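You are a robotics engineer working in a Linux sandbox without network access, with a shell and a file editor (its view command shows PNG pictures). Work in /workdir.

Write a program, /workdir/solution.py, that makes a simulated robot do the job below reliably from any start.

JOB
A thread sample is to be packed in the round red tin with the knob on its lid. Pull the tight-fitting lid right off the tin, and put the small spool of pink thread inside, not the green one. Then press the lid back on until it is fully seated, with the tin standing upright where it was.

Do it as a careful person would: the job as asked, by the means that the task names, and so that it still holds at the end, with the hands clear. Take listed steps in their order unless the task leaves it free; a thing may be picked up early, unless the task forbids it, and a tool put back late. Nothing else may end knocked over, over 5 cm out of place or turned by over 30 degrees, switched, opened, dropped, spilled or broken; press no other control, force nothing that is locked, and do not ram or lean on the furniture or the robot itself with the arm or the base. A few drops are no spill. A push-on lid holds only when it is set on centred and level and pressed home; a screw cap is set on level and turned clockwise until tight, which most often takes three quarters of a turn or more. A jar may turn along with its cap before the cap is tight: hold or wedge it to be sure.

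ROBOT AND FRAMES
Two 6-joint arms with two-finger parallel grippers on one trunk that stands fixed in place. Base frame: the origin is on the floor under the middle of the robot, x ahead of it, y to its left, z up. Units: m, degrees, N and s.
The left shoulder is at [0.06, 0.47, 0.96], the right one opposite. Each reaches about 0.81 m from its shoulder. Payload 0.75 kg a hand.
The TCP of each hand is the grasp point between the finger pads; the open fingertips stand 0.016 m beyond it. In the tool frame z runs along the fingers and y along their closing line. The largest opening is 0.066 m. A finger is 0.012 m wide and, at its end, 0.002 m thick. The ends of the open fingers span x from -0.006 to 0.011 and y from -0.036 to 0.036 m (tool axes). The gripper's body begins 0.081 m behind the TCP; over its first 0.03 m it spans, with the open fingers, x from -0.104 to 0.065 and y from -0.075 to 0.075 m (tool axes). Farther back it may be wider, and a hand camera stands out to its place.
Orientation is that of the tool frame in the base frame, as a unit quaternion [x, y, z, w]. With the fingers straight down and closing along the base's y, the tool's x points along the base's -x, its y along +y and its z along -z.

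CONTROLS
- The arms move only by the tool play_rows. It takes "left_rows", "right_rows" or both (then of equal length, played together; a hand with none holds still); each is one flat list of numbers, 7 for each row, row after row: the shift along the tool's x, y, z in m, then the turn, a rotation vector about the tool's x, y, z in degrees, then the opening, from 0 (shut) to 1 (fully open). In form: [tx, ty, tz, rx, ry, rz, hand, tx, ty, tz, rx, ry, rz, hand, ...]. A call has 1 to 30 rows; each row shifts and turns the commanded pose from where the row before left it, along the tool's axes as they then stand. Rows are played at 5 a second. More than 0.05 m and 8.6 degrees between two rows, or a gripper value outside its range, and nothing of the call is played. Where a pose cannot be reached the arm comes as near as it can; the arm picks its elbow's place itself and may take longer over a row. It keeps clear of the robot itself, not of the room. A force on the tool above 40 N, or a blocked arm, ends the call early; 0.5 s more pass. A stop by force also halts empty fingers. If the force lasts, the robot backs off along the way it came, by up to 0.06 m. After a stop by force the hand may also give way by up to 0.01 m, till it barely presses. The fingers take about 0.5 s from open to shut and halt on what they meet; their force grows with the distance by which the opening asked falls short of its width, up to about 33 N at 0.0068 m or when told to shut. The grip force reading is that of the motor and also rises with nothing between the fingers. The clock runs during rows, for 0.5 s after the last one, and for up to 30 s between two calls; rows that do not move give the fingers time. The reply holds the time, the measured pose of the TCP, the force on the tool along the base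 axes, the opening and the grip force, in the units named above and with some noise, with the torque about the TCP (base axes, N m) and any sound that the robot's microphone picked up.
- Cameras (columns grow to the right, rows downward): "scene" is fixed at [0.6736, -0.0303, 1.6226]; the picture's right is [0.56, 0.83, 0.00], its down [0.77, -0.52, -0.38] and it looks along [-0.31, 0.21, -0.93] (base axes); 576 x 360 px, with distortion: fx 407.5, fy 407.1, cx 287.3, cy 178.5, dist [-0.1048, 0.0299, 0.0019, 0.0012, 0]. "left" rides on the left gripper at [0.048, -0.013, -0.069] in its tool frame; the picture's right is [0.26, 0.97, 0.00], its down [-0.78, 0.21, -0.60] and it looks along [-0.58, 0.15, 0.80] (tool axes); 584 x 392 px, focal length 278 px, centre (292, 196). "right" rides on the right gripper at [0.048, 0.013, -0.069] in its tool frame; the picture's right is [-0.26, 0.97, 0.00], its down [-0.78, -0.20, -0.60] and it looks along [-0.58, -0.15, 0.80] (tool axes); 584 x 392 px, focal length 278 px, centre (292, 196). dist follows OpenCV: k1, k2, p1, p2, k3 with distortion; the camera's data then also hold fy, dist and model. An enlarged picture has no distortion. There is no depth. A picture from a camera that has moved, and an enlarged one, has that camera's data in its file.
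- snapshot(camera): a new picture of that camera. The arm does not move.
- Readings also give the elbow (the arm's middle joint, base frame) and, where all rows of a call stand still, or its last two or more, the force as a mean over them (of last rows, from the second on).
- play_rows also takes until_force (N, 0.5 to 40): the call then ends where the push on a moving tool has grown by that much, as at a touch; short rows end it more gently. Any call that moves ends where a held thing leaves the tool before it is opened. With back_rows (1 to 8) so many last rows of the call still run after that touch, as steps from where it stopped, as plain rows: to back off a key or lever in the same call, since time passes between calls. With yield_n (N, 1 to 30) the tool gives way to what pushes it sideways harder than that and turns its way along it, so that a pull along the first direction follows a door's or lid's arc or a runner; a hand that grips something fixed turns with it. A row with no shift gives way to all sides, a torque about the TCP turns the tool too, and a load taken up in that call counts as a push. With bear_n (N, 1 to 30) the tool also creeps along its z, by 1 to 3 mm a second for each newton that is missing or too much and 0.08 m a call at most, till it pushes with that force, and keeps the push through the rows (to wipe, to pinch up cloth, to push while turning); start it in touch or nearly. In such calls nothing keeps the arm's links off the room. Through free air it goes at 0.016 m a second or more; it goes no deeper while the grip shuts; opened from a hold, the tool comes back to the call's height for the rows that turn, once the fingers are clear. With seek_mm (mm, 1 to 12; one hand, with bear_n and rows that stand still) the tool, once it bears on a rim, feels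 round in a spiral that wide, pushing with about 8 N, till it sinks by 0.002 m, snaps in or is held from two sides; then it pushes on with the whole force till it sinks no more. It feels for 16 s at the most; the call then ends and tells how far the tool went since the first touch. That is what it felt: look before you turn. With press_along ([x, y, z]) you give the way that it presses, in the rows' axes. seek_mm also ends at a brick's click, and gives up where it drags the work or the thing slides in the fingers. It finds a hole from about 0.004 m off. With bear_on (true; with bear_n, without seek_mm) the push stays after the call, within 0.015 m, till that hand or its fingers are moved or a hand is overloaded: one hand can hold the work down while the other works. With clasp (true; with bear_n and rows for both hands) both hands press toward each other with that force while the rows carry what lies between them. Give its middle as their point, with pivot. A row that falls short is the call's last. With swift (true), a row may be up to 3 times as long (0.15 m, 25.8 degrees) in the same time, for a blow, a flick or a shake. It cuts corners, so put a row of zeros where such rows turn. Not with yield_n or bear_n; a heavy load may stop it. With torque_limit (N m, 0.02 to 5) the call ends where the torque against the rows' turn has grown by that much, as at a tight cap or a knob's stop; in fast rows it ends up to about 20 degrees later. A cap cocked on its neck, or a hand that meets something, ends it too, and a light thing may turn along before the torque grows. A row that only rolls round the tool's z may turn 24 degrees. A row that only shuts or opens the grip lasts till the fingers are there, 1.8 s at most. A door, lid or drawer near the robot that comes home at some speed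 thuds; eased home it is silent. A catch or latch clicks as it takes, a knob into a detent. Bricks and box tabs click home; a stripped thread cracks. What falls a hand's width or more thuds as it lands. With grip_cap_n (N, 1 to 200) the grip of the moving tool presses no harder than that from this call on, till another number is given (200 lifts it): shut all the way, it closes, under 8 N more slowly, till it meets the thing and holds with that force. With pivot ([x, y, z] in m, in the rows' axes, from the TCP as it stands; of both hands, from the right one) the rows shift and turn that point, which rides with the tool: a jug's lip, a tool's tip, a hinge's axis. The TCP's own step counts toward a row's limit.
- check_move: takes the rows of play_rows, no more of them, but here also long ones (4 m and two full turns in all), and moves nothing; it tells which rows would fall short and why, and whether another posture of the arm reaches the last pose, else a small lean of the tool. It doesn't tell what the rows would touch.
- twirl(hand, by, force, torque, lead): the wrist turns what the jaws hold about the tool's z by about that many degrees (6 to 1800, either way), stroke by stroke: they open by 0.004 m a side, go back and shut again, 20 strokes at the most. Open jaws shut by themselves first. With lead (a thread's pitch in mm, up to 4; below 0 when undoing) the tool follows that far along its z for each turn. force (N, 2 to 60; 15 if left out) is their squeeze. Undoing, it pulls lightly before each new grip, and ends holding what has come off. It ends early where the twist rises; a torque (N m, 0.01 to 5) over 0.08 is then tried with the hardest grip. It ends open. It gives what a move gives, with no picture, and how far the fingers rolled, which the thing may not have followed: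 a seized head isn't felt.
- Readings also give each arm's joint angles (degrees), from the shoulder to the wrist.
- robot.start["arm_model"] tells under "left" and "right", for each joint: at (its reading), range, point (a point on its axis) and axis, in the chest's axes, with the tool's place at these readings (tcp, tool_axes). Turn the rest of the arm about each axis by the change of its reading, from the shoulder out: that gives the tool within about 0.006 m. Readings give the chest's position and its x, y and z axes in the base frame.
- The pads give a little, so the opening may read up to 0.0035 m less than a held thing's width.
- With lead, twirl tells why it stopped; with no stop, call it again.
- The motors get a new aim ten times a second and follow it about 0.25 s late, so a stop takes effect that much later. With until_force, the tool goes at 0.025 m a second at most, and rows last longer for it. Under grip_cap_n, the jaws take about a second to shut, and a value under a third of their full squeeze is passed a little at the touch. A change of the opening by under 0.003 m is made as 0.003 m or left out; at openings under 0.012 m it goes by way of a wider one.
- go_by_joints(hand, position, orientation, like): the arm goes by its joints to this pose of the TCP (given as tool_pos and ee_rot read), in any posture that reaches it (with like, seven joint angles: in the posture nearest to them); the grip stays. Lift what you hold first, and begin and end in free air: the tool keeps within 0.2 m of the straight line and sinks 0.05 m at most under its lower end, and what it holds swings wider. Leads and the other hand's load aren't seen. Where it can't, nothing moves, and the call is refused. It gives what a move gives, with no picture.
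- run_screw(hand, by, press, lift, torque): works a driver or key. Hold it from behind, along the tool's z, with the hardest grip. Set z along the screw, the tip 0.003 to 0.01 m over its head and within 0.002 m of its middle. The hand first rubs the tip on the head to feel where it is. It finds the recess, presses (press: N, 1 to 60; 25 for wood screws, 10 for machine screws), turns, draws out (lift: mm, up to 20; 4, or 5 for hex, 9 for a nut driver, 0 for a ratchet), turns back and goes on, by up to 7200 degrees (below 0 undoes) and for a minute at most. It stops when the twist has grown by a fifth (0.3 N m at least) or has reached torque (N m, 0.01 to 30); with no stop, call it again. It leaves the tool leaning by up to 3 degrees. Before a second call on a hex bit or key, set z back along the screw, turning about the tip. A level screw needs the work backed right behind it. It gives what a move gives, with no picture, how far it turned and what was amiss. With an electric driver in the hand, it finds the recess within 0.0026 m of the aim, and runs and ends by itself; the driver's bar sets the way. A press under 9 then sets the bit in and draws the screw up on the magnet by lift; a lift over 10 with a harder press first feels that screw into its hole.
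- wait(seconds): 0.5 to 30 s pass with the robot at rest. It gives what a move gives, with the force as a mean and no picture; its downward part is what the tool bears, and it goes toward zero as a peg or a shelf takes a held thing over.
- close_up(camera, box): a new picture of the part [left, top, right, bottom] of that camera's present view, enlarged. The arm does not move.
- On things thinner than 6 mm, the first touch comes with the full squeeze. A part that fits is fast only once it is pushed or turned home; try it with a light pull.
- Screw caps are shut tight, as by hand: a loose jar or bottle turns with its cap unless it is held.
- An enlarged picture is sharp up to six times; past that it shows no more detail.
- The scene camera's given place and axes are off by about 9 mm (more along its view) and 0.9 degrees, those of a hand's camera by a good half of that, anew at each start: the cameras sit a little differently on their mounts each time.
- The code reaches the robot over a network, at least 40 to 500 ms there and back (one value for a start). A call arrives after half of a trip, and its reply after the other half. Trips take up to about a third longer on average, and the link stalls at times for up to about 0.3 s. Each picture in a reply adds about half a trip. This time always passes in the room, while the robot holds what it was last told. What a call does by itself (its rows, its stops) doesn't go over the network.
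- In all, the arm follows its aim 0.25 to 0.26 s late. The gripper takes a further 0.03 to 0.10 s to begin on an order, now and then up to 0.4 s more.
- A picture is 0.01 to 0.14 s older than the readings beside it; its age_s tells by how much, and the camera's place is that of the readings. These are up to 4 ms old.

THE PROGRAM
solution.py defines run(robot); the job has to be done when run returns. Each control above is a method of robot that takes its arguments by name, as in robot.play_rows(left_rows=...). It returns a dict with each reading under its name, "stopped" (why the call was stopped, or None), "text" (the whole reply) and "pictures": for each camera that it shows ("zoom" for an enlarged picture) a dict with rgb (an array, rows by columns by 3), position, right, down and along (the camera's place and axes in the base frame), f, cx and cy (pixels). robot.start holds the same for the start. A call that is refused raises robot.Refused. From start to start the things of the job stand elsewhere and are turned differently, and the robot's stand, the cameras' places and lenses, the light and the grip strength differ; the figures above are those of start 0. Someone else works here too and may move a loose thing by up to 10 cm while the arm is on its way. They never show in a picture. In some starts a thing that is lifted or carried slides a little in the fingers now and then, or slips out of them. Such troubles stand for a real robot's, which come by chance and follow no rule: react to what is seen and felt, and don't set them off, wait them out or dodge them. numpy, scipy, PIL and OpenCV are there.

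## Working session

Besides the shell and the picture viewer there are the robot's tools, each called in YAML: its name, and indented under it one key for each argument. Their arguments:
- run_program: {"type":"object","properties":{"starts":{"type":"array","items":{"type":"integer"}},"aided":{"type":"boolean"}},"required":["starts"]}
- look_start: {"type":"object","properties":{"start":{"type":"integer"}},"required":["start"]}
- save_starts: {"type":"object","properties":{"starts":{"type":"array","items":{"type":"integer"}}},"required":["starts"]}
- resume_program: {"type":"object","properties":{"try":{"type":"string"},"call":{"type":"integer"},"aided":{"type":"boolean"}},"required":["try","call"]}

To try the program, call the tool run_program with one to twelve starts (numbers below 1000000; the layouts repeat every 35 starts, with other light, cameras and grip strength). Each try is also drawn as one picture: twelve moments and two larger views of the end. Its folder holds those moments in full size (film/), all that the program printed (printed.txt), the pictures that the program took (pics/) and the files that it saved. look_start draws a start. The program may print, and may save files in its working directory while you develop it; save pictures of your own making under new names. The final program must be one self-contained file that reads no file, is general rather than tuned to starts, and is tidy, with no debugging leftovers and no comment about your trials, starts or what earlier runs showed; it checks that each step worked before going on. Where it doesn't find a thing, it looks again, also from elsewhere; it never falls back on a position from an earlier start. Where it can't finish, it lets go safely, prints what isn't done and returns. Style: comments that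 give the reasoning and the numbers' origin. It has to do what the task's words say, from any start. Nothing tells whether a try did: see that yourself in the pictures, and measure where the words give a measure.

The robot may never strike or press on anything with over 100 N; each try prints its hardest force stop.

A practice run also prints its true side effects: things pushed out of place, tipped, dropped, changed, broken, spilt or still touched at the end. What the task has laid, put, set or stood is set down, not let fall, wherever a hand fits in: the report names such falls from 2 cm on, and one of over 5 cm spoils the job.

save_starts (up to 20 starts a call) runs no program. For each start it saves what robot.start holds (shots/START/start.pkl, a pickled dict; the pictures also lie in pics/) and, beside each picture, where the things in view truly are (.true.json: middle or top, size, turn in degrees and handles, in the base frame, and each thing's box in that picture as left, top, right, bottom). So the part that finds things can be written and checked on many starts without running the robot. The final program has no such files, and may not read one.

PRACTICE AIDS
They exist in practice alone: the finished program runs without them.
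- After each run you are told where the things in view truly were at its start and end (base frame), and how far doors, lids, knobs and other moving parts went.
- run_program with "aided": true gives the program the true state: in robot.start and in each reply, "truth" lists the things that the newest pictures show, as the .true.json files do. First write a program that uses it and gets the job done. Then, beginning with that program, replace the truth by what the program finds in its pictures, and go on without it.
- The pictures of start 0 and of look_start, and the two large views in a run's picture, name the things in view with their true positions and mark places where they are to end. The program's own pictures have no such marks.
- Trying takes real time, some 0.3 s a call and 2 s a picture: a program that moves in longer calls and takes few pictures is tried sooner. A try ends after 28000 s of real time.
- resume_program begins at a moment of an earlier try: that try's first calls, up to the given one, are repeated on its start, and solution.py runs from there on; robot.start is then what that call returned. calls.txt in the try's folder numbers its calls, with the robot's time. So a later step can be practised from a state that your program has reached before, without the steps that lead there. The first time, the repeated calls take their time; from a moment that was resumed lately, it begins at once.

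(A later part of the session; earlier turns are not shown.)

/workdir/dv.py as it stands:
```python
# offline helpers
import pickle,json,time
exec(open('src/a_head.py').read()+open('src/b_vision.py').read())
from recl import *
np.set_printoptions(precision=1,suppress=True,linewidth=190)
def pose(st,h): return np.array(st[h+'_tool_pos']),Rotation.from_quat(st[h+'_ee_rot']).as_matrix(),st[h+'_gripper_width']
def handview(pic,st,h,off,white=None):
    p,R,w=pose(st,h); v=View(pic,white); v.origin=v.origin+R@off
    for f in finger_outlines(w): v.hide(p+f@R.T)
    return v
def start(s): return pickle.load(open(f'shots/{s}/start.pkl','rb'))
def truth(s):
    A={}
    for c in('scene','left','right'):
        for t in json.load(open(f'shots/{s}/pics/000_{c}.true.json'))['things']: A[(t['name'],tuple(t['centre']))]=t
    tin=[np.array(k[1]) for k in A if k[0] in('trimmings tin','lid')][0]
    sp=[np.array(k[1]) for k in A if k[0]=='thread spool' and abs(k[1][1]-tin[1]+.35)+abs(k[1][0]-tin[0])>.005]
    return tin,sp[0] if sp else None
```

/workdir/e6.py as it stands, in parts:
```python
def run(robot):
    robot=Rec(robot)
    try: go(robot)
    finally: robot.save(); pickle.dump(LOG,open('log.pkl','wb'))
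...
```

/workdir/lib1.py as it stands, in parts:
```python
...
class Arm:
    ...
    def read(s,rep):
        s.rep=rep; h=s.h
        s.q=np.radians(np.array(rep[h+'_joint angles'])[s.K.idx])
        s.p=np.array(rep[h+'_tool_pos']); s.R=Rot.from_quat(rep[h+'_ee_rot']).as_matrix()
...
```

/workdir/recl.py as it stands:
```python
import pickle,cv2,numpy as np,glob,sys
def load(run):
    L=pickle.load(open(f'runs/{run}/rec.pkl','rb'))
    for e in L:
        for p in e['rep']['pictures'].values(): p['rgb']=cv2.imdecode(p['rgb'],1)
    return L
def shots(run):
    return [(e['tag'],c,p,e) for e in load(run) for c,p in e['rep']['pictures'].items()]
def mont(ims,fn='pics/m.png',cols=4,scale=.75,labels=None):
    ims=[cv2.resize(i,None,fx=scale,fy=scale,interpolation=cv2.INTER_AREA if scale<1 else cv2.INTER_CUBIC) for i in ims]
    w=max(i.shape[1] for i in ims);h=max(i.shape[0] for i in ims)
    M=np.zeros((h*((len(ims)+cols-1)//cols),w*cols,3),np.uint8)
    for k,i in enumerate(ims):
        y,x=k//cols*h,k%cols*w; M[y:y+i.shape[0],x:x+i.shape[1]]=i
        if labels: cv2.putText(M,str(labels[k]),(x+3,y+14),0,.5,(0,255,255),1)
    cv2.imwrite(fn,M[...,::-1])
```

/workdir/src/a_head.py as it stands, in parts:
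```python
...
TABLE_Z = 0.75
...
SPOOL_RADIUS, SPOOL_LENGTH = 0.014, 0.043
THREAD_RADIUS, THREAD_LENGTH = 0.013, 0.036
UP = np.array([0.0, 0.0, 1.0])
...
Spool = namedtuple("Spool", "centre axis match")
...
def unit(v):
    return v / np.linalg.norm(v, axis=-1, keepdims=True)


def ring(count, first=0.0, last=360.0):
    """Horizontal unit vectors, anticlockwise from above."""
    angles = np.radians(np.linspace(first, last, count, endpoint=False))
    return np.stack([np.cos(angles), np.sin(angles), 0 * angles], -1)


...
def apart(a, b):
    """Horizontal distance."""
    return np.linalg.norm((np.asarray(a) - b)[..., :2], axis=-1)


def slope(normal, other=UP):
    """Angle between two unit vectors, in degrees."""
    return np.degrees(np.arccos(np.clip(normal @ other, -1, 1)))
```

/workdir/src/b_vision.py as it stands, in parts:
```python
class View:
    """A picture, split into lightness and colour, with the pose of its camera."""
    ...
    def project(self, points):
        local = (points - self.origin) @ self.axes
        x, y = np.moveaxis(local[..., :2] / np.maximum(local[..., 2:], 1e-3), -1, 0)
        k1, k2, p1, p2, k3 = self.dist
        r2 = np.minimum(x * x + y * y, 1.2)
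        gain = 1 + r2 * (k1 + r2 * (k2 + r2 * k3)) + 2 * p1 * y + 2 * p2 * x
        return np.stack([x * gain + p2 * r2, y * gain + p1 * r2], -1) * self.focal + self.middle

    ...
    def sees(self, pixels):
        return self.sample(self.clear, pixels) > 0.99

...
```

View /workdir/pics/m.png

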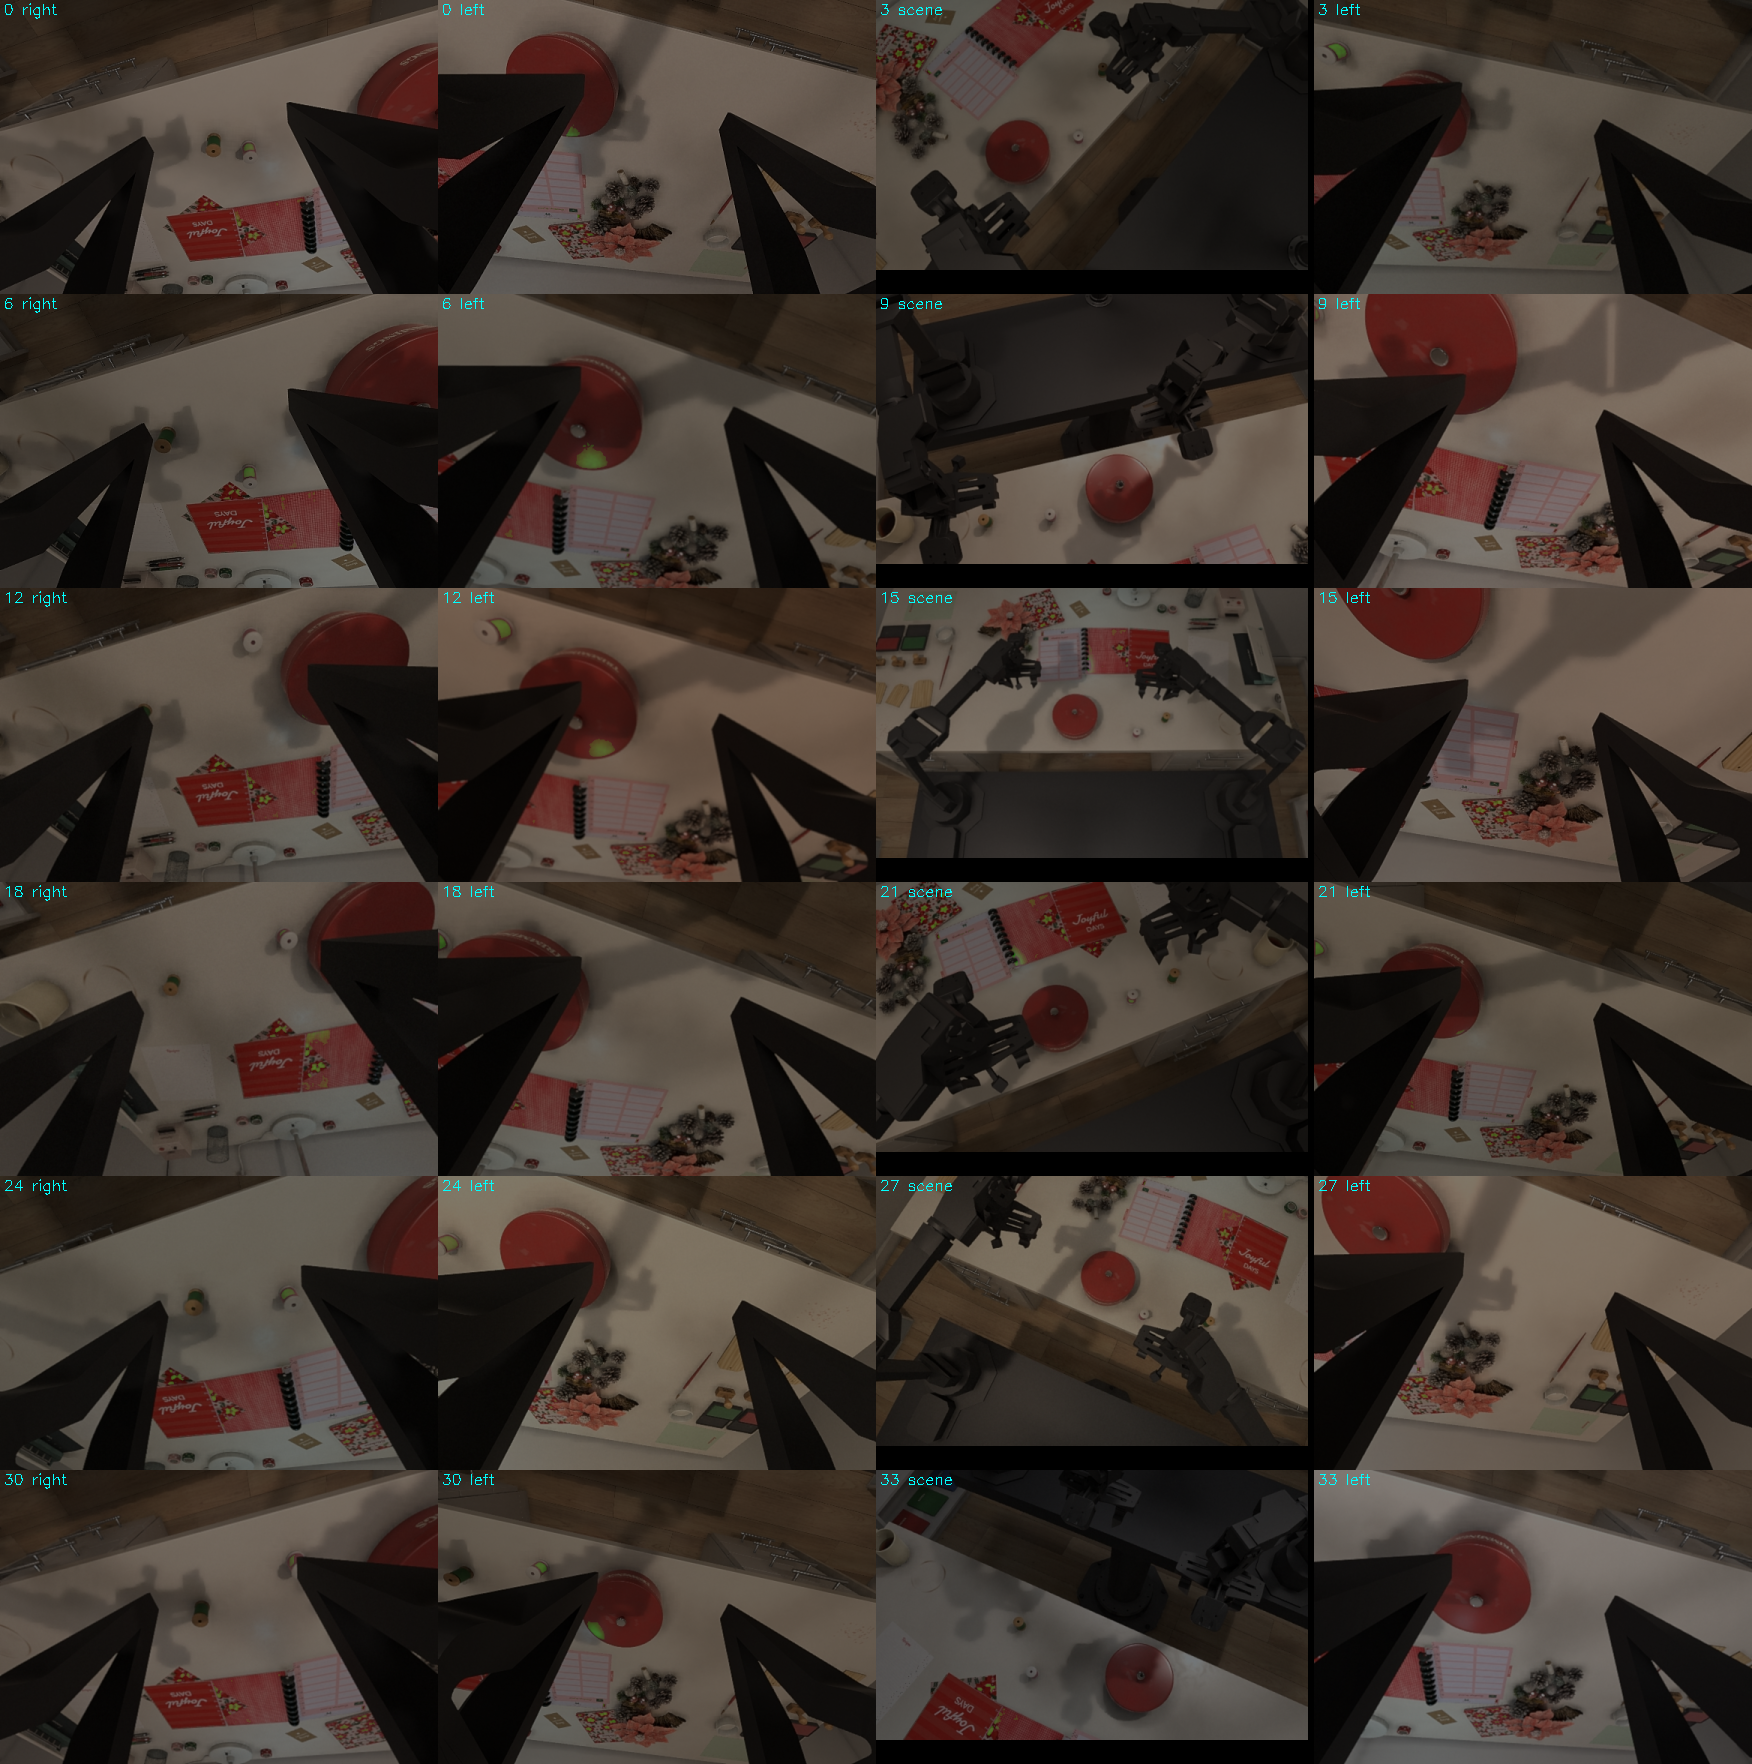

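```bash
cd /workdir && cat > src/c_spool.py <<'E'
def thread_cover(view, rays, centre, axis):
    """How far each ray's pixel (0 to 1) would show the thread of a spool in that pose."""
    eye = view.origin - centre
    blur = np.linalg.norm(eye) / view.focal[0]
    eye_along, ray_along = eye @ axis, rays @ axis
    eye_across, ray_across = eye - eye_along * axis, rays - np.outer(ray_along, axis)
    sine = np.linalg.norm(ray_across, axis=1) + 1e-9

    def off_axis(depth):
        return np.linalg.norm(eye_across + depth[:, None] * ray_across, axis=1)

    nearest = -(ray_across @ eye_across) / sine ** 2
    miss = off_axis(nearest)
    hit = nearest - np.sqrt(np.maximum(THREAD_RADIUS ** 2 - miss ** 2, 0)) / sine
    margins = [THREAD_RADIUS - miss, (THREAD_LENGTH / 2 - np.abs(eye_along + hit * ray_along)) * sine]
    if abs(eye_along) > THREAD_LENGTH:
        flange = (np.sign(eye_along) * THREAD_LENGTH / 2 - eye_along) / (ray_along + 1e-12)
        margins.append((off_axis(flange) - SPOOL_RADIUS) * np.abs(ray_along))
    return 0.5 + 0.5 * np.tanh(np.min(margins, axis=0) / blur)


def fit_spool(view, rays, shown, stride, middle, floor, heading):
    lying = heading is not None
    height = floor + (SPOOL_RADIUS if lying else SPOOL_LENGTH / 2)
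    guess = view.origin + middle * (height - view.origin[2]) / middle[2]
    weight = stride / np.sqrt(0.6 * stride * np.sqrt(shown.sum()))

    def pose(x):
        axis = ring(1, heading + 3 * x[3])[0] if lying else UP
        return guess + x[:3] / 1000, axis

    def misses(x):
        return np.r_[(thread_cover(view, rays, *pose(x)) - shown) * weight, x[2] / 6, x[3] / 50]

    for _ in range(2):
        cover = thread_cover(view, rays, *pose(np.zeros(4)))
        drawn = unit(cover @ rays + 1e-6 * middle)
        guess = guess + (middle / middle[2] - drawn / drawn[2]) * (height - view.origin[2])
    centre, axis = pose(least_squares(misses, np.zeros(4), diff_step=None, max_nfev=15).x)
    cover = thread_cover(view, rays, centre, axis)
    return Spool(centre, axis, np.minimum(cover, shown).sum() / np.maximum(cover, shown).sum())


def find_spools(view, colour, floor=TABLE_Z):
    if colour == "pink":
        tone = np.minimum(0.5 * view.red, view.blue)
    else:
        tone = -0.5 * np.maximum(view.red, view.blue)
    mask = cv2.morphologyEx(((tone > 0.14) & (view.clear > 0)).astype(np.uint8),
                            cv2.MORPH_OPEN, np.ones((3, 3), np.uint8))
    count, labels, stats, middles = cv2.connectedComponentsWithStats(mask)
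    spools = []
    for label in range(1, count):
        left, top, width, height, area = stats[label]
        middle = view.rays(middles[label] + 0.5)[0]
        distance = (floor + 0.02 - view.origin[2]) / min(middle[2], -1e-3)
        size = SPOOL_LENGTH * view.focal[0] / distance / (middle @ view.axes[:, 2]) ** 1.5
        if area < 25 or not 0 < distance < 0.7 or not 0.04 < area / size ** 2 < 1.3:
            continue
        pad = int(0.4 * size) + 3
        box = np.s_[max(top - pad, 0):top + height + pad, max(left - pad, 0):left + width + pad]
        blob, clear = labels[box] == label, view.clear[box] > 0
        away = distance_transform_edt(~blob)
        around = (away > 2 + 0.05 * size) & (away < pad) & clear
        if not around.any() or (view.red[box][around] > 0.45).mean() > 0.4:
            continue
        level = np.median(tone[box][blob])
        shown = np.clip(2 * tone[box] / level - 0.4, 0, 1) * (away < 4)
        stride = 1 + int(size / 40)
        rows, columns = np.mgrid[box[0].start:box[0].start + blob.shape[0]:stride,
                                 box[1].start:box[1].start + blob.shape[1]:stride]
        used = clear[::stride, ::stride]
        rays = view.rays(np.c_[columns[used], rows[used]] + 0.5)
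        fits = [fit_spool(view, rays, shown[::stride, ::stride][used], stride, middle, floor, heading)
                for heading in (None, 0, 45, 90, 135)]
        best = max(fits, key=lambda fit: fit.match + 0.05 * fit.axis[2])
        if best.match > 0.3:
            spools.append(best)
    return sorted(spools, key=lambda spool: -spool.match)


E
sed -i "s#open('src/b_vision.py').read())#open('src/b_vision.py').read()+open('src/c_spool.py').read())#" dv.py
cat > t3.py <<'E'
from dv import *
O=pickle.load(open('off.pkl','rb'))
for run in('009_start0','009_start12','009_start18','009_start28'):
  s=int(run.split('start')[1]); tru={}; W={}; tin,sp=truth(s)
  for tag,c,p,e in shots(run):
    for t in e['rep'].get('truth',[]):
        if t['name']=='thread spool' and apart(t['centre'],tin+[0,-.35,0])>.005: sp=np.array(t['centre'])
    if c not in W: W[c]=View(p).white
    if c=='scene' or tag not in('sp130','sp70','sp35','sp0','rim80','rim20','lid80','sprelay','tlid120'): continue
    v=handview(p,e['state'],c,O[s,c],W[c]); t0=time.time()
    F=find_spools(v,'pink'); G=find_spools(v,'green')
    print(s,c[0],f'{tag:8s}',' '.join(f"{(f.centre-sp)*1000} {'UL'[int(f.axis[2]<.5)]} {f.match:.2f}" for f in F),'| G',' '.join(f"{(f.centre-tin-[0,-.35,0])[:2]*1000} {f.match:.2f}" for f in G),'%.1fs'%(time.time()-t0))
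E
python t3.py
```

```text
0 l lid80     | G  0.0s
0 l tlid120   | G  0.0s
0 r sp130     | G  0.0s
0 r sp70     [  9.9   7.9 -16. ] U 0.55 | G  0.1s
0 r sp35     [ 10.4   5.2 -14.3] U 0.77 | G  0.1s
0 r sp0      [ 10.    6.4 -10.6] U 0.90 | G  0.1s
0 r sprelay   | G  0.0s
0 l sp130     | G [11.5 -3. ] 0.71 0.1s
0 l sp70      | G [14.6 -9.7] 0.81 0.1s
0 l sp35      | G [ 16.3 -13.7] 0.86 0.1s
0 l sp0       | G [ 19.5 -19.4] 0.89 0.1s
0 l rim80     | G  0.0s
0 l rim20     | G  0.0s
12 l lid80    [ -2.4   4.1 -13.2] U 0.49 | G  0.1s
12 l tlid120   | G  0.0s
12 l sp130    [  4.4   8.5 -10.2] U 0.48 | G [-227.    59.3] 0.78 [-17.1  46.3] 0.67 0.3s
12 l sp70     [  6.6   7.3 -12.3] U 0.79 | G [-1.  41.3] 0.69 [-202.2  112.2] 0.69 0.2s
12 l sp130    [  6.1   0.1 -16.4] U 0.83 | G [-28.   40.6] 0.70 0.2s
12 l sp70     [  9.7  -4.8 -18.7] U 0.91 | G [-7.  38.3] 0.73 0.2s
12 l sp35     [ 11.3  -7.  -17.6] U 0.90 | G [ 12.8 -16.6] 0.77 0.2s
12 l sp0      [  2.9  12.1 -11.1] L 0.68 | G [-14.1  49.1] 0.67 0.2s
12 l rim80     | G  0.0s
12 l rim20    [  5.7   8.6 -10.8] U 0.80 | G  0.1s
18 r lid80     | G  0.0s
18 r tlid120   | G  0.0s
18 r sp130     | G  0.0s
18 r sp70      | G  0.0s
18 r sp35      | G  0.0s
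18 r sp0       | G  0.0s
18 r rim80     | G  0.0s
18 r rim20     | G  0.0s
28 l lid80    [  0.1 -27.2  -6.4] U 0.71 | G  0.1s
28 l tlid120   | G  0.0s
28 l sp130    [  5.4 -18.2  -9.9] U 0.72 | G  0.1s
28 l sp70      | G  0.0s
28 l sp130     | G  0.0s
28 l sp70      | G  0.0s
28 l sp35      | G  0.0s
28 l sp0       | G  0.0s
```

```bash
cd /workdir && cat > t4.py <<'E'
from dv import *
np.set_printoptions(precision=2)
O=pickle.load(open('off.pkl','rb'))
def stat(v,sp):
    u=v.project(sp); r=int(.025*278/np.linalg.norm(sp-v.origin)*1.3)+3
    x,y=u.astype(int)
    if not(0<x<584 and 0<y<392): return None
    b=np.s_[max(y-r,0):y+r,max(x-r,0):x+r]; m=(v.red[b]>.3)&(v.clear[b]>0)&(v.blue[b]>.05)
    if m.sum()<25: return None
    k=v.red[b][m]>np.percentile(v.red[b][m],40)
    return np.array([np.median(v.red[b][m][k]),np.median(v.blue[b][m][k]),np.exp(np.median(v.light[b][m][k]))-30,m.sum()]),b
ims=[]
for run in('009_start0','009_start12','009_start18','009_start28'):
  s=int(run.split('start')[1]); W={}; tin,sp=truth(s)
  for tag,c,p,e in shots(run):
    for t in e['rep'].get('truth',[]):
        if t['name']=='thread spool' and apart(t['centre'],tin+[0,-.35,0])>.005: sp=np.array(t['centre'])
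    if c not in W: W[c]=View(p).white
    if c=='scene' or tag not in('sp130','sp35','rim20'): continue
    v=handview(p,e['state'],c,O[s,c],W[c]); r=stat(v,sp)
    if r:
        print(s,c[0],tag,W[c],r[0]); b=r[1]
        ims.append(np.hstack([cv2.resize(x,(140,140)) for x in(p['rgb'][b],np.dstack([np.clip(v.red[b]*200+50,0,255).astype(np.uint8)]*3),np.dstack([np.clip(v.blue[b]*400+100,0,255).astype(np.uint8)]*3))]))
R=[]
for s in range(35):
    d=start(s); tin,sp=truth(s)
    for c in('left','right'):
        r=stat(handview(d['pictures'][c],d,c,O[s,c]),sp)
        if r: R.append(r[0])
print(np.percentile(R,[0,10,50,90,100],axis=0))
mont(ims,cols=4,scale=1)
E
python t4.py
```

```text
0 r sp130 [ 0.1 -0.1] [  0.41   0.14  88.16 528.  ]
0 r sp35 [ 0.1 -0.1] [   0.43    0.15   78.78 2136.  ]
0 l sp130 [ 0.11 -0.11] [  0.37   0.12  82.76 342.  ]
0 l sp35 [ 0.11 -0.11] [   0.37    0.11   66.74 1341.  ]
0 l rim20 [ 0.11 -0.11] [  0.34   0.18  47.69 236.  ]
12 l sp130 [ 0.19 -0.18] [  0.41   0.14  66.19 637.  ]
12 l sp130 [ 0.19 -0.18] [   0.46    0.17   76.29 1299.  ]
12 l sp35 [ 0.19 -0.18] [   0.42    0.17   50.26 4037.  ]
12 l rim20 [ 0.19 -0.18] [  0.4    0.18  60.5  705.  ]
18 r sp130 [ 0.09 -0.11] [ 0.38  0.16 58.62 45.  ]
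18 r sp35 [ 0.09 -0.11] [  0.37   0.17  40.2  422.  ]
18 r rim20 [ 0.09 -0.11] [  0.4    0.17  71.58 579.  ]
28 l sp130 [ 0.05 -0.07] [  0.45   0.15  77.81 728.  ]
28 l sp130 [ 0.05 -0.07] [  0.36   0.1   99.21 218.  ]
28 l sp35 [ 0.05 -0.07] [  0.39   0.12  90.57 932.  ]
[[  0.34   0.1   48.78  35.  ]
 [  0.37   0.11  64.81  47.1 ]
 [  0.43   0.14  81.68 107.5 ]
 [  0.45   0.15 104.87 191.4 ]
 [  0.71   0.16 116.85 296.  ]]
```

View /workdir/pics/m.png

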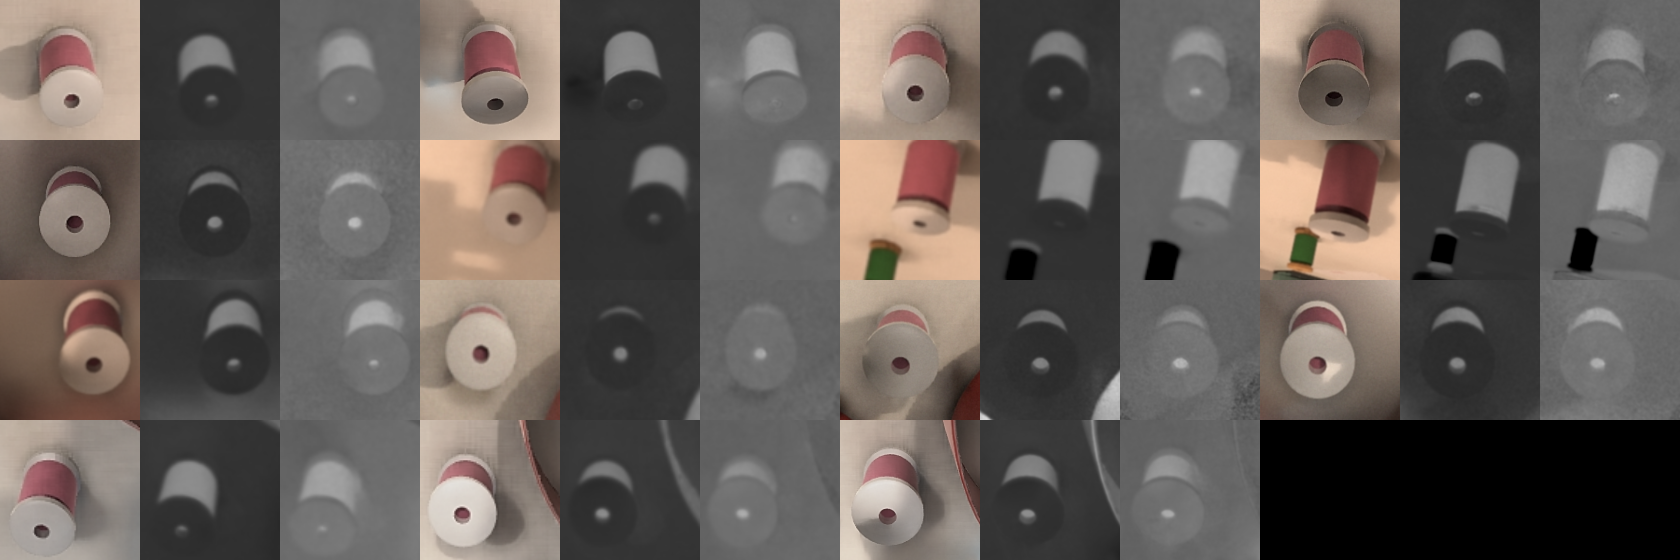

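```bash
cd /workdir && python - <<'E'
s=open('src/c_spool.py').read()
s=s.replace('''        tone = np.minimum(0.5 * view.red, view.blue)
    else:
        tone = -0.5 * np.maximum(view.red, view.blue)
    mask = cv2.morphologyEx(((tone > 0.14) & (view.clear > 0)).astype(np.uint8),''','''        tone = view.red * ((view.red < 0.7) & (view.blue > 0.14 * view.red))
    else:
        tone = -np.maximum(view.red, view.blue)
    mask = cv2.morphologyEx(((tone > 0.22) & (view.clear > 0)).astype(np.uint8),''')
s=s.replace("(view.red[box][around] > 0.45).mean() > 0.4","(view.red[box][around] > 0.3).mean() > 0.4")
s=s.replace("level = np.median(tone[box][blob])","level = np.percentile(tone[box][blob], 70)")
s=s.replace("np.clip(2 * tone[box] / level - 0.4, 0, 1)","np.clip(2 * tone[box] / level - 0.5, 0, 1)")
open('src/c_spool.py','w').write(s)
E
cat > t4.py <<'E'
import dv
from dv import *
O=pickle.load(open('off.pkl','rb')); D=[]
for run in('009_start0','009_start12','009_start18','009_start28'):
  s=int(run.split('start')[1]); W={}; tin,sp=truth(s)
  for tag,c,p,e in shots(run):
    for t in e['rep'].get('truth',[]):
        if t['name']=='thread spool' and apart(t['centre'],tin+[0,-.35,0])>.005: sp=np.array(t['centre'])
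    if c not in W: W[c]=View(p).white
    if (s,c) in((0,'left'),(12,'left')) and tag in('sp70','sp35','sp0'): D.append((s,handview(p,e['state'],c,O[s,c],W[c]),sp))
for r in(.011,.0115,.012,.0125):
  for L in(.034,.036,.038):
    dv.THREAD_RADIUS=r; dv.THREAD_LENGTH=L
    F=[(s,find_spools(v,'pink'),sp) for s,v,sp in D]
    print(r,L,'%.3f'%np.mean([f[0].match for s,f,sp in F if f]),*[np.mean([(f[0].centre-sp)*1000 for s,f,sp in F if f and s==k],0) for k in(0,12)],sum(bool(f) for s,f,sp in F),len(F))
E
python t4.py
```

```text
0.011 0.034 0.875 [-1.   3.1  6.3] [ 1.1 11.  -6.5] 7 7
0.011 0.036 0.847 [-0.3  2.6  4.2] [ 1.9  9.8 -7.6] 7 7
0.011 0.038 0.811 [0.8 1.9 1.2] [ 2.   9.7 -8.4] 7 7
0.0115 0.034 0.902 [-0.1  2.4  4.5] [ 2.9  8.5 -8.2] 7 7
0.0115 0.036 0.866 [0.8 1.8 1.9] [ 3.4  7.6 -9.3] 7 7
0.0115 0.038 0.825 [ 1.3  1.4 -0.1] [ 3.2  7.8 -9.7] 7 7
0.012 0.034 0.916 [1.1 1.6 1.9] [ 4.2  6.5 -9.4] 7 7
0.012 0.036 0.875 [ 1.9  1.  -0.7] [  4.7   5.6 -10.7] 7 7
0.012 0.038 0.832 [ 2.2  0.7 -2.5] [  4.9   5.  -11.4] 7 7
0.0125 0.034 0.914 [ 2.3  0.8 -0.9] [  5.3   4.6 -10.8] 7 7
0.0125 0.036 0.875 [ 2.9  0.3 -2.9] [  6.2   3.4 -12.2] 7 7
0.0125 0.038 0.831 [ 3.3  0.1 -4.6] [  6.2   3.1 -12.8] 7 7
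```

```bash
cd /workdir && sed -i 's/for L in(.034,.036,.038)/for L in(.03,.031,.032,.033)/; s/for r in(.011,.0115,.012,.0125)/for r in(.0118,.012,.0122,.0125)/' t4.py && python t4.py
```

```text
0.0118 0.03 0.926 [-0.8  3.   7.5] [ 0.9 11.5 -4.9] 7 7
0.0118 0.031 0.939 [-0.4  2.7  6.4] [ 1.8 10.2 -6. ] 7 7
0.0118 0.032 0.937 [-0.1  2.5  5.3] [ 2.4  9.3 -7. ] 7 7
0.0118 0.033 0.927 [0.3 2.2 4.1] [ 3.   8.3 -7.9] 7 7
0.012 0.03 0.925 [-0.3  2.6  6.3] [ 1.5 10.6 -5.5] 7 7
0.012 0.031 0.940 [0.  2.4 5.3] [ 2.3  9.4 -6.6] 7 7
0.012 0.032 0.942 [0.4 2.1 4.1] [ 3.1  8.2 -7.6] 7 7
0.012 0.033 0.932 [0.7 1.9 3.1] [ 3.5  7.5 -8.5] 7 7
0.0122 0.03 0.923 [0.2 2.2 5.2] [ 1.9  9.9 -6. ] 7 7
0.0122 0.031 0.939 [0.5 2.  4.2] [ 2.9  8.5 -7.2] 7 7
0.0122 0.032 0.944 [0.9 1.8 3. ] [ 3.7  7.3 -8.2] 7 7
0.0122 0.033 0.935 [1.3 1.5 1.9] [ 4.2  6.5 -9.1] 7 7
0.0125 0.03 0.917 [0.9 1.7 3.5] [ 2.6  8.9 -6.7] 7 7
0.0125 0.031 0.934 [1.3 1.5 2.5] [ 3.6  7.5 -7.9] 7 7
0.0125 0.032 0.936 [1.7 1.2 1.2] [ 4.2  6.5 -9. ] 7 7
0.0125 0.033 0.931 [2.  1.  0.1] [  4.9   5.4 -10. ] 7 7
```

```bash
cd /workdir && sed -i 's/^THREAD_RADIUS.*/THREAD_RADIUS, THREAD_LENGTH = 0.0122, 0.032/' src/a_head.py && python t3.py | cut -c1-110 && cat > t4.py <<'E'
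from dv import *
O=pickle.load(open('off.pkl','rb'))
for s in range(35):
    d=start(s); tin,sp=truth(s); out=[]
    for c in('left','right'):
        v=handview(d['pictures'][c],d,c,O[s,c]); F=find_spools(v,'pink')
        ang=slope(unit(v.origin-sp)); vis=v.sees(v.project(sp[None]))[0]
        out.append(f"{c[0]} {'%d'%ang if vis else '-'}: "+' '.join((f"ok{f.match:.2f}{'UL'[int(f.axis[2]<.5)]}" if apart(f.centre,sp)<.03 else f"FALSE{(f.centre-tin)[:2]*100}{f.match:.2f}") for f in F))
    print(s,*out)
E
python t4.py
```

```text
0 l lid80    [547.9 273.6   0.4] U 0.68 [388.  315.6  -8.6] L 0.50 [467.1 338.1  -8.3] L 0.44 [438.  284.5  -8
0 l tlid120  [435.  299.5  -7.6] L 0.57 [493.9 297.6  -8.2] L 0.47 [386.9 328.   -7.9] L 0.46 | G  0.3s
0 r sp130    [ 3.8  0.  -0.6] U 0.90 | G  0.1s
0 r sp70     [2.1 0.8 0. ] U 0.93 | G  0.1s
0 r sp35     [ 1.5  1.2 -0.9] U 0.94 | G  0.1s
0 r sp0      [-0.2  1.3  1.1] U 0.96 | G  0.1s
0 r sprelay  [ 3.5  0.7 -0.3] U 0.89 | G  0.1s
0 l sp130    [2.5 2.  0.8] U 0.90 | G [10.5 -1.4] 0.83 0.1s
0 l sp70     [1.5 1.9 2.5] U 0.92 | G [11.  -3.6] 0.90 [ 517.5 -139.2] 0.42 0.2s
0 l sp35     [0.7 1.8 3. ] U 0.93 | G [11.3 -5.7] 0.92 [ 533.5 -145.7] 0.50 0.3s
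0 l sp0      [0.7 1.5 3.5] U 0.96 | G [11.5 -6.2] 0.93 0.2s
0 l rim80    [582.  -13.4  -3.5] U 0.67 [422.6  29.5 -12.8] L 0.45 [473.5  -2.  -12.4] L 0.45 [501.   52.  -12
0 l rim20    [464.4  31.5  -4.8] U 0.46 | G  0.1s
12 l lid80    [ 3.4 13.8 -1. ] U 0.91 | G  0.1s
12 l tlid120  [500.1 294.8  -8.4] L 0.56 [460.3 322.9  -7.9] L 0.54 [419.7 106.8  -5.6] L 0.42 [546.2 284.1  -
12 l sp130    [ 2.7 14.8 -0.4] U 0.92 | G [-225.2   61.6] 0.82 [-16.2  41.6] 0.70 0.3s
12 l sp70     [ 3.  14.7 -5.4] U 0.91 | G [-2.4 44.2] 0.72 [-200.5  116.1] 0.72 0.2s
12 l sp130    [ 0.4  9.5 -9.8] U 0.91 | G [-14.1  50.3] 0.74 0.2s
12 l sp70     [ 2.5  6.4 -9.6] U 0.95 | G [-0.5  8.4] 0.73 0.2s
12 l sp35     [ 3.5  5.2 -8.7] U 0.97 | G [ 5.7 -3.1] 0.81 0.2s
12 l sp0      [ 5.7  3.  -9.1] U 0.96 | G [-19.5  59.8] 0.68 0.2s
12 l rim80    [ 2.6 11.8 -3.6] U 0.82 | G  0.1s
12 l rim20    [ 3.2 10.  -2.4] U 0.87 | G  0.1s
18 r lid80    [479.  323.3  -7.5] L 0.50 [431.7 359.3  -7.6] L 0.50 [531.9 318.2  -7.8] L 0.50 [471.8 397.6  -
18 r tlid120  [548.7 301.8  -8. ] L 0.47 [493.5 311.5  -8.9] L 0.46 | G [493.1  92. ] 0.64 0.2s
18 r sp130    [-43.7 154.7  -6.8] L 0.75 | G  0.1s
18 r sp70      | G  0.0s
18 r sp35      | G  0.0s
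18 r sp0      [-1.  -4.4  5.2] U 0.94 | G  0.1s
18 r rim80    [438.9 266.6 -11.8] L 0.50 [499.9 191.8 -11.8] L 0.49 [446.3 194.4 -11.6] L 0.48 | G  0.2s
18 r rim20    [ 1.5 -5.4 -1.7] U 0.87 | G  0.1s
28 l lid80    [ -2.4 -20.3   0.5] U 0.90 [305.7 -43.3  -8.2] L 0.41 | G  0.2s
28 l tlid120  [391.2 168.8  -7.9] L 0.52 [127.6 234.8  -9.9] L 0.50 [520.2 137.8  -0.1] U 0.44 | G  0.3s
28 l sp130    [  1.1 -13.   -0.2] U 0.90 | G  0.1s
28 l sp70      | G [ 589.8 -156.3] 0.55 0.1s
28 l sp130    [ -3.8 -12.2  -1.4] U 0.77 | G  0.1s
28 l sp70     [ -3.7 -10.   -1.9] U 0.85 | G  0.1s
28 l sp35     [-3.4 -9.7 -2.9] U 0.86 | G  0.1s
28 l sp0      [ -1.5 -10.6  -9. ] U 0.72 | G  0.1s
0 l -: FALSE[25.7  4.1]0.44 r 36: ok0.84U
1 l -: FALSE[21.7  6.9]0.59 r 22: ok0.69U
2 l -: FALSE[36.1 -4.7]0.51 FALSE[46.7 10.9]0.43 r 8: 
3 l 38: FALSE[ -7.4 -17.6]0.80 r 28: ok0.81U
4 l -: FALSE[49.7  1.1]0.51 FALSE[53.6  7.4]0.48 FALSE[44.   4.6]0.47 FALSE[25.9  5.4]0.41 FALSE[47.3 -3.3]0.41 r -: ok0.82U
5 l -: FALSE[24.8 18.6]0.50 r 23: ok0.79U
6 l -:  r 45: ok0.87U
7 l -: FALSE[23.5  3.3]0.46 FALSE[25.6  3.7]0.40 r 38: ok0.87U
8 l -:  r 32: ok0.80U FALSE[ 8.6 -3.4]0.50
9 l -:  r 18: ok0.66U
10 l -:  r 38: ok0.84U
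11 l -: FALSE[27.8  2.1]0.51 r 34: ok0.86U
12 l 37: ok0.86U FALSE[43.3 20.2]0.51 r 14: 
13 l -:  r 38: FALSE[  2.5 -16.4]0.78
14 l -:  r 40: ok0.85U
15 l -:  r -: 
16 l -: ok0.86U r 30: ok0.80U
17 l -:  r 42: ok0.84U
18 l -: ok0.88U r 21: ok0.78U
19 l -: FALSE[27.6 -0.6]0.58 r 31: ok0.87U
20 l -: ok0.86U r 25: ok0.76U
21 l -: ok0.89U r 16: 
22 l 44:  r 33: ok0.81U
23 l -: FALSE[42.8 20.9]0.49 FALSE[48.8 16.5]0.48 FALSE[46.6 13.3]0.36 FALSE[38.  -0.6]0.32 r 15: 
24 l -: ok0.86U r 33: ok0.85U
25 l -: FALSE[38.4 10. ]0.41 r 20: ok0.71U
26 l -: FALSE[50.  10.2]0.45 FALSE[35.9 -6.9]0.35 r 17: ok0.65U
27 l -:  r 30: ok0.82U
28 l -: FALSE[ 38.8 -15. ]0.59 FALSE[22.3  9.6]0.39 r 37: FALSE[39.2 -6.5]0.42
29 l 38: ok0.72U FALSE[24.2 -0.5]0.45 r -: 
30 l 36: FALSE[ -2.6 -16.2]0.79 r -: ok0.85U
31 l 36: ok0.80U r -: FALSE[ 35.6 -14.5]0.37 FALSE[ 39.5 -14.6]0.32
32 l -:  r 15: FALSE[44.8 -5.6]0.41
33 l -:  r 45: ok0.78U
34 l -:  r 17: FALSE[45.2 -6.8]0.46
```

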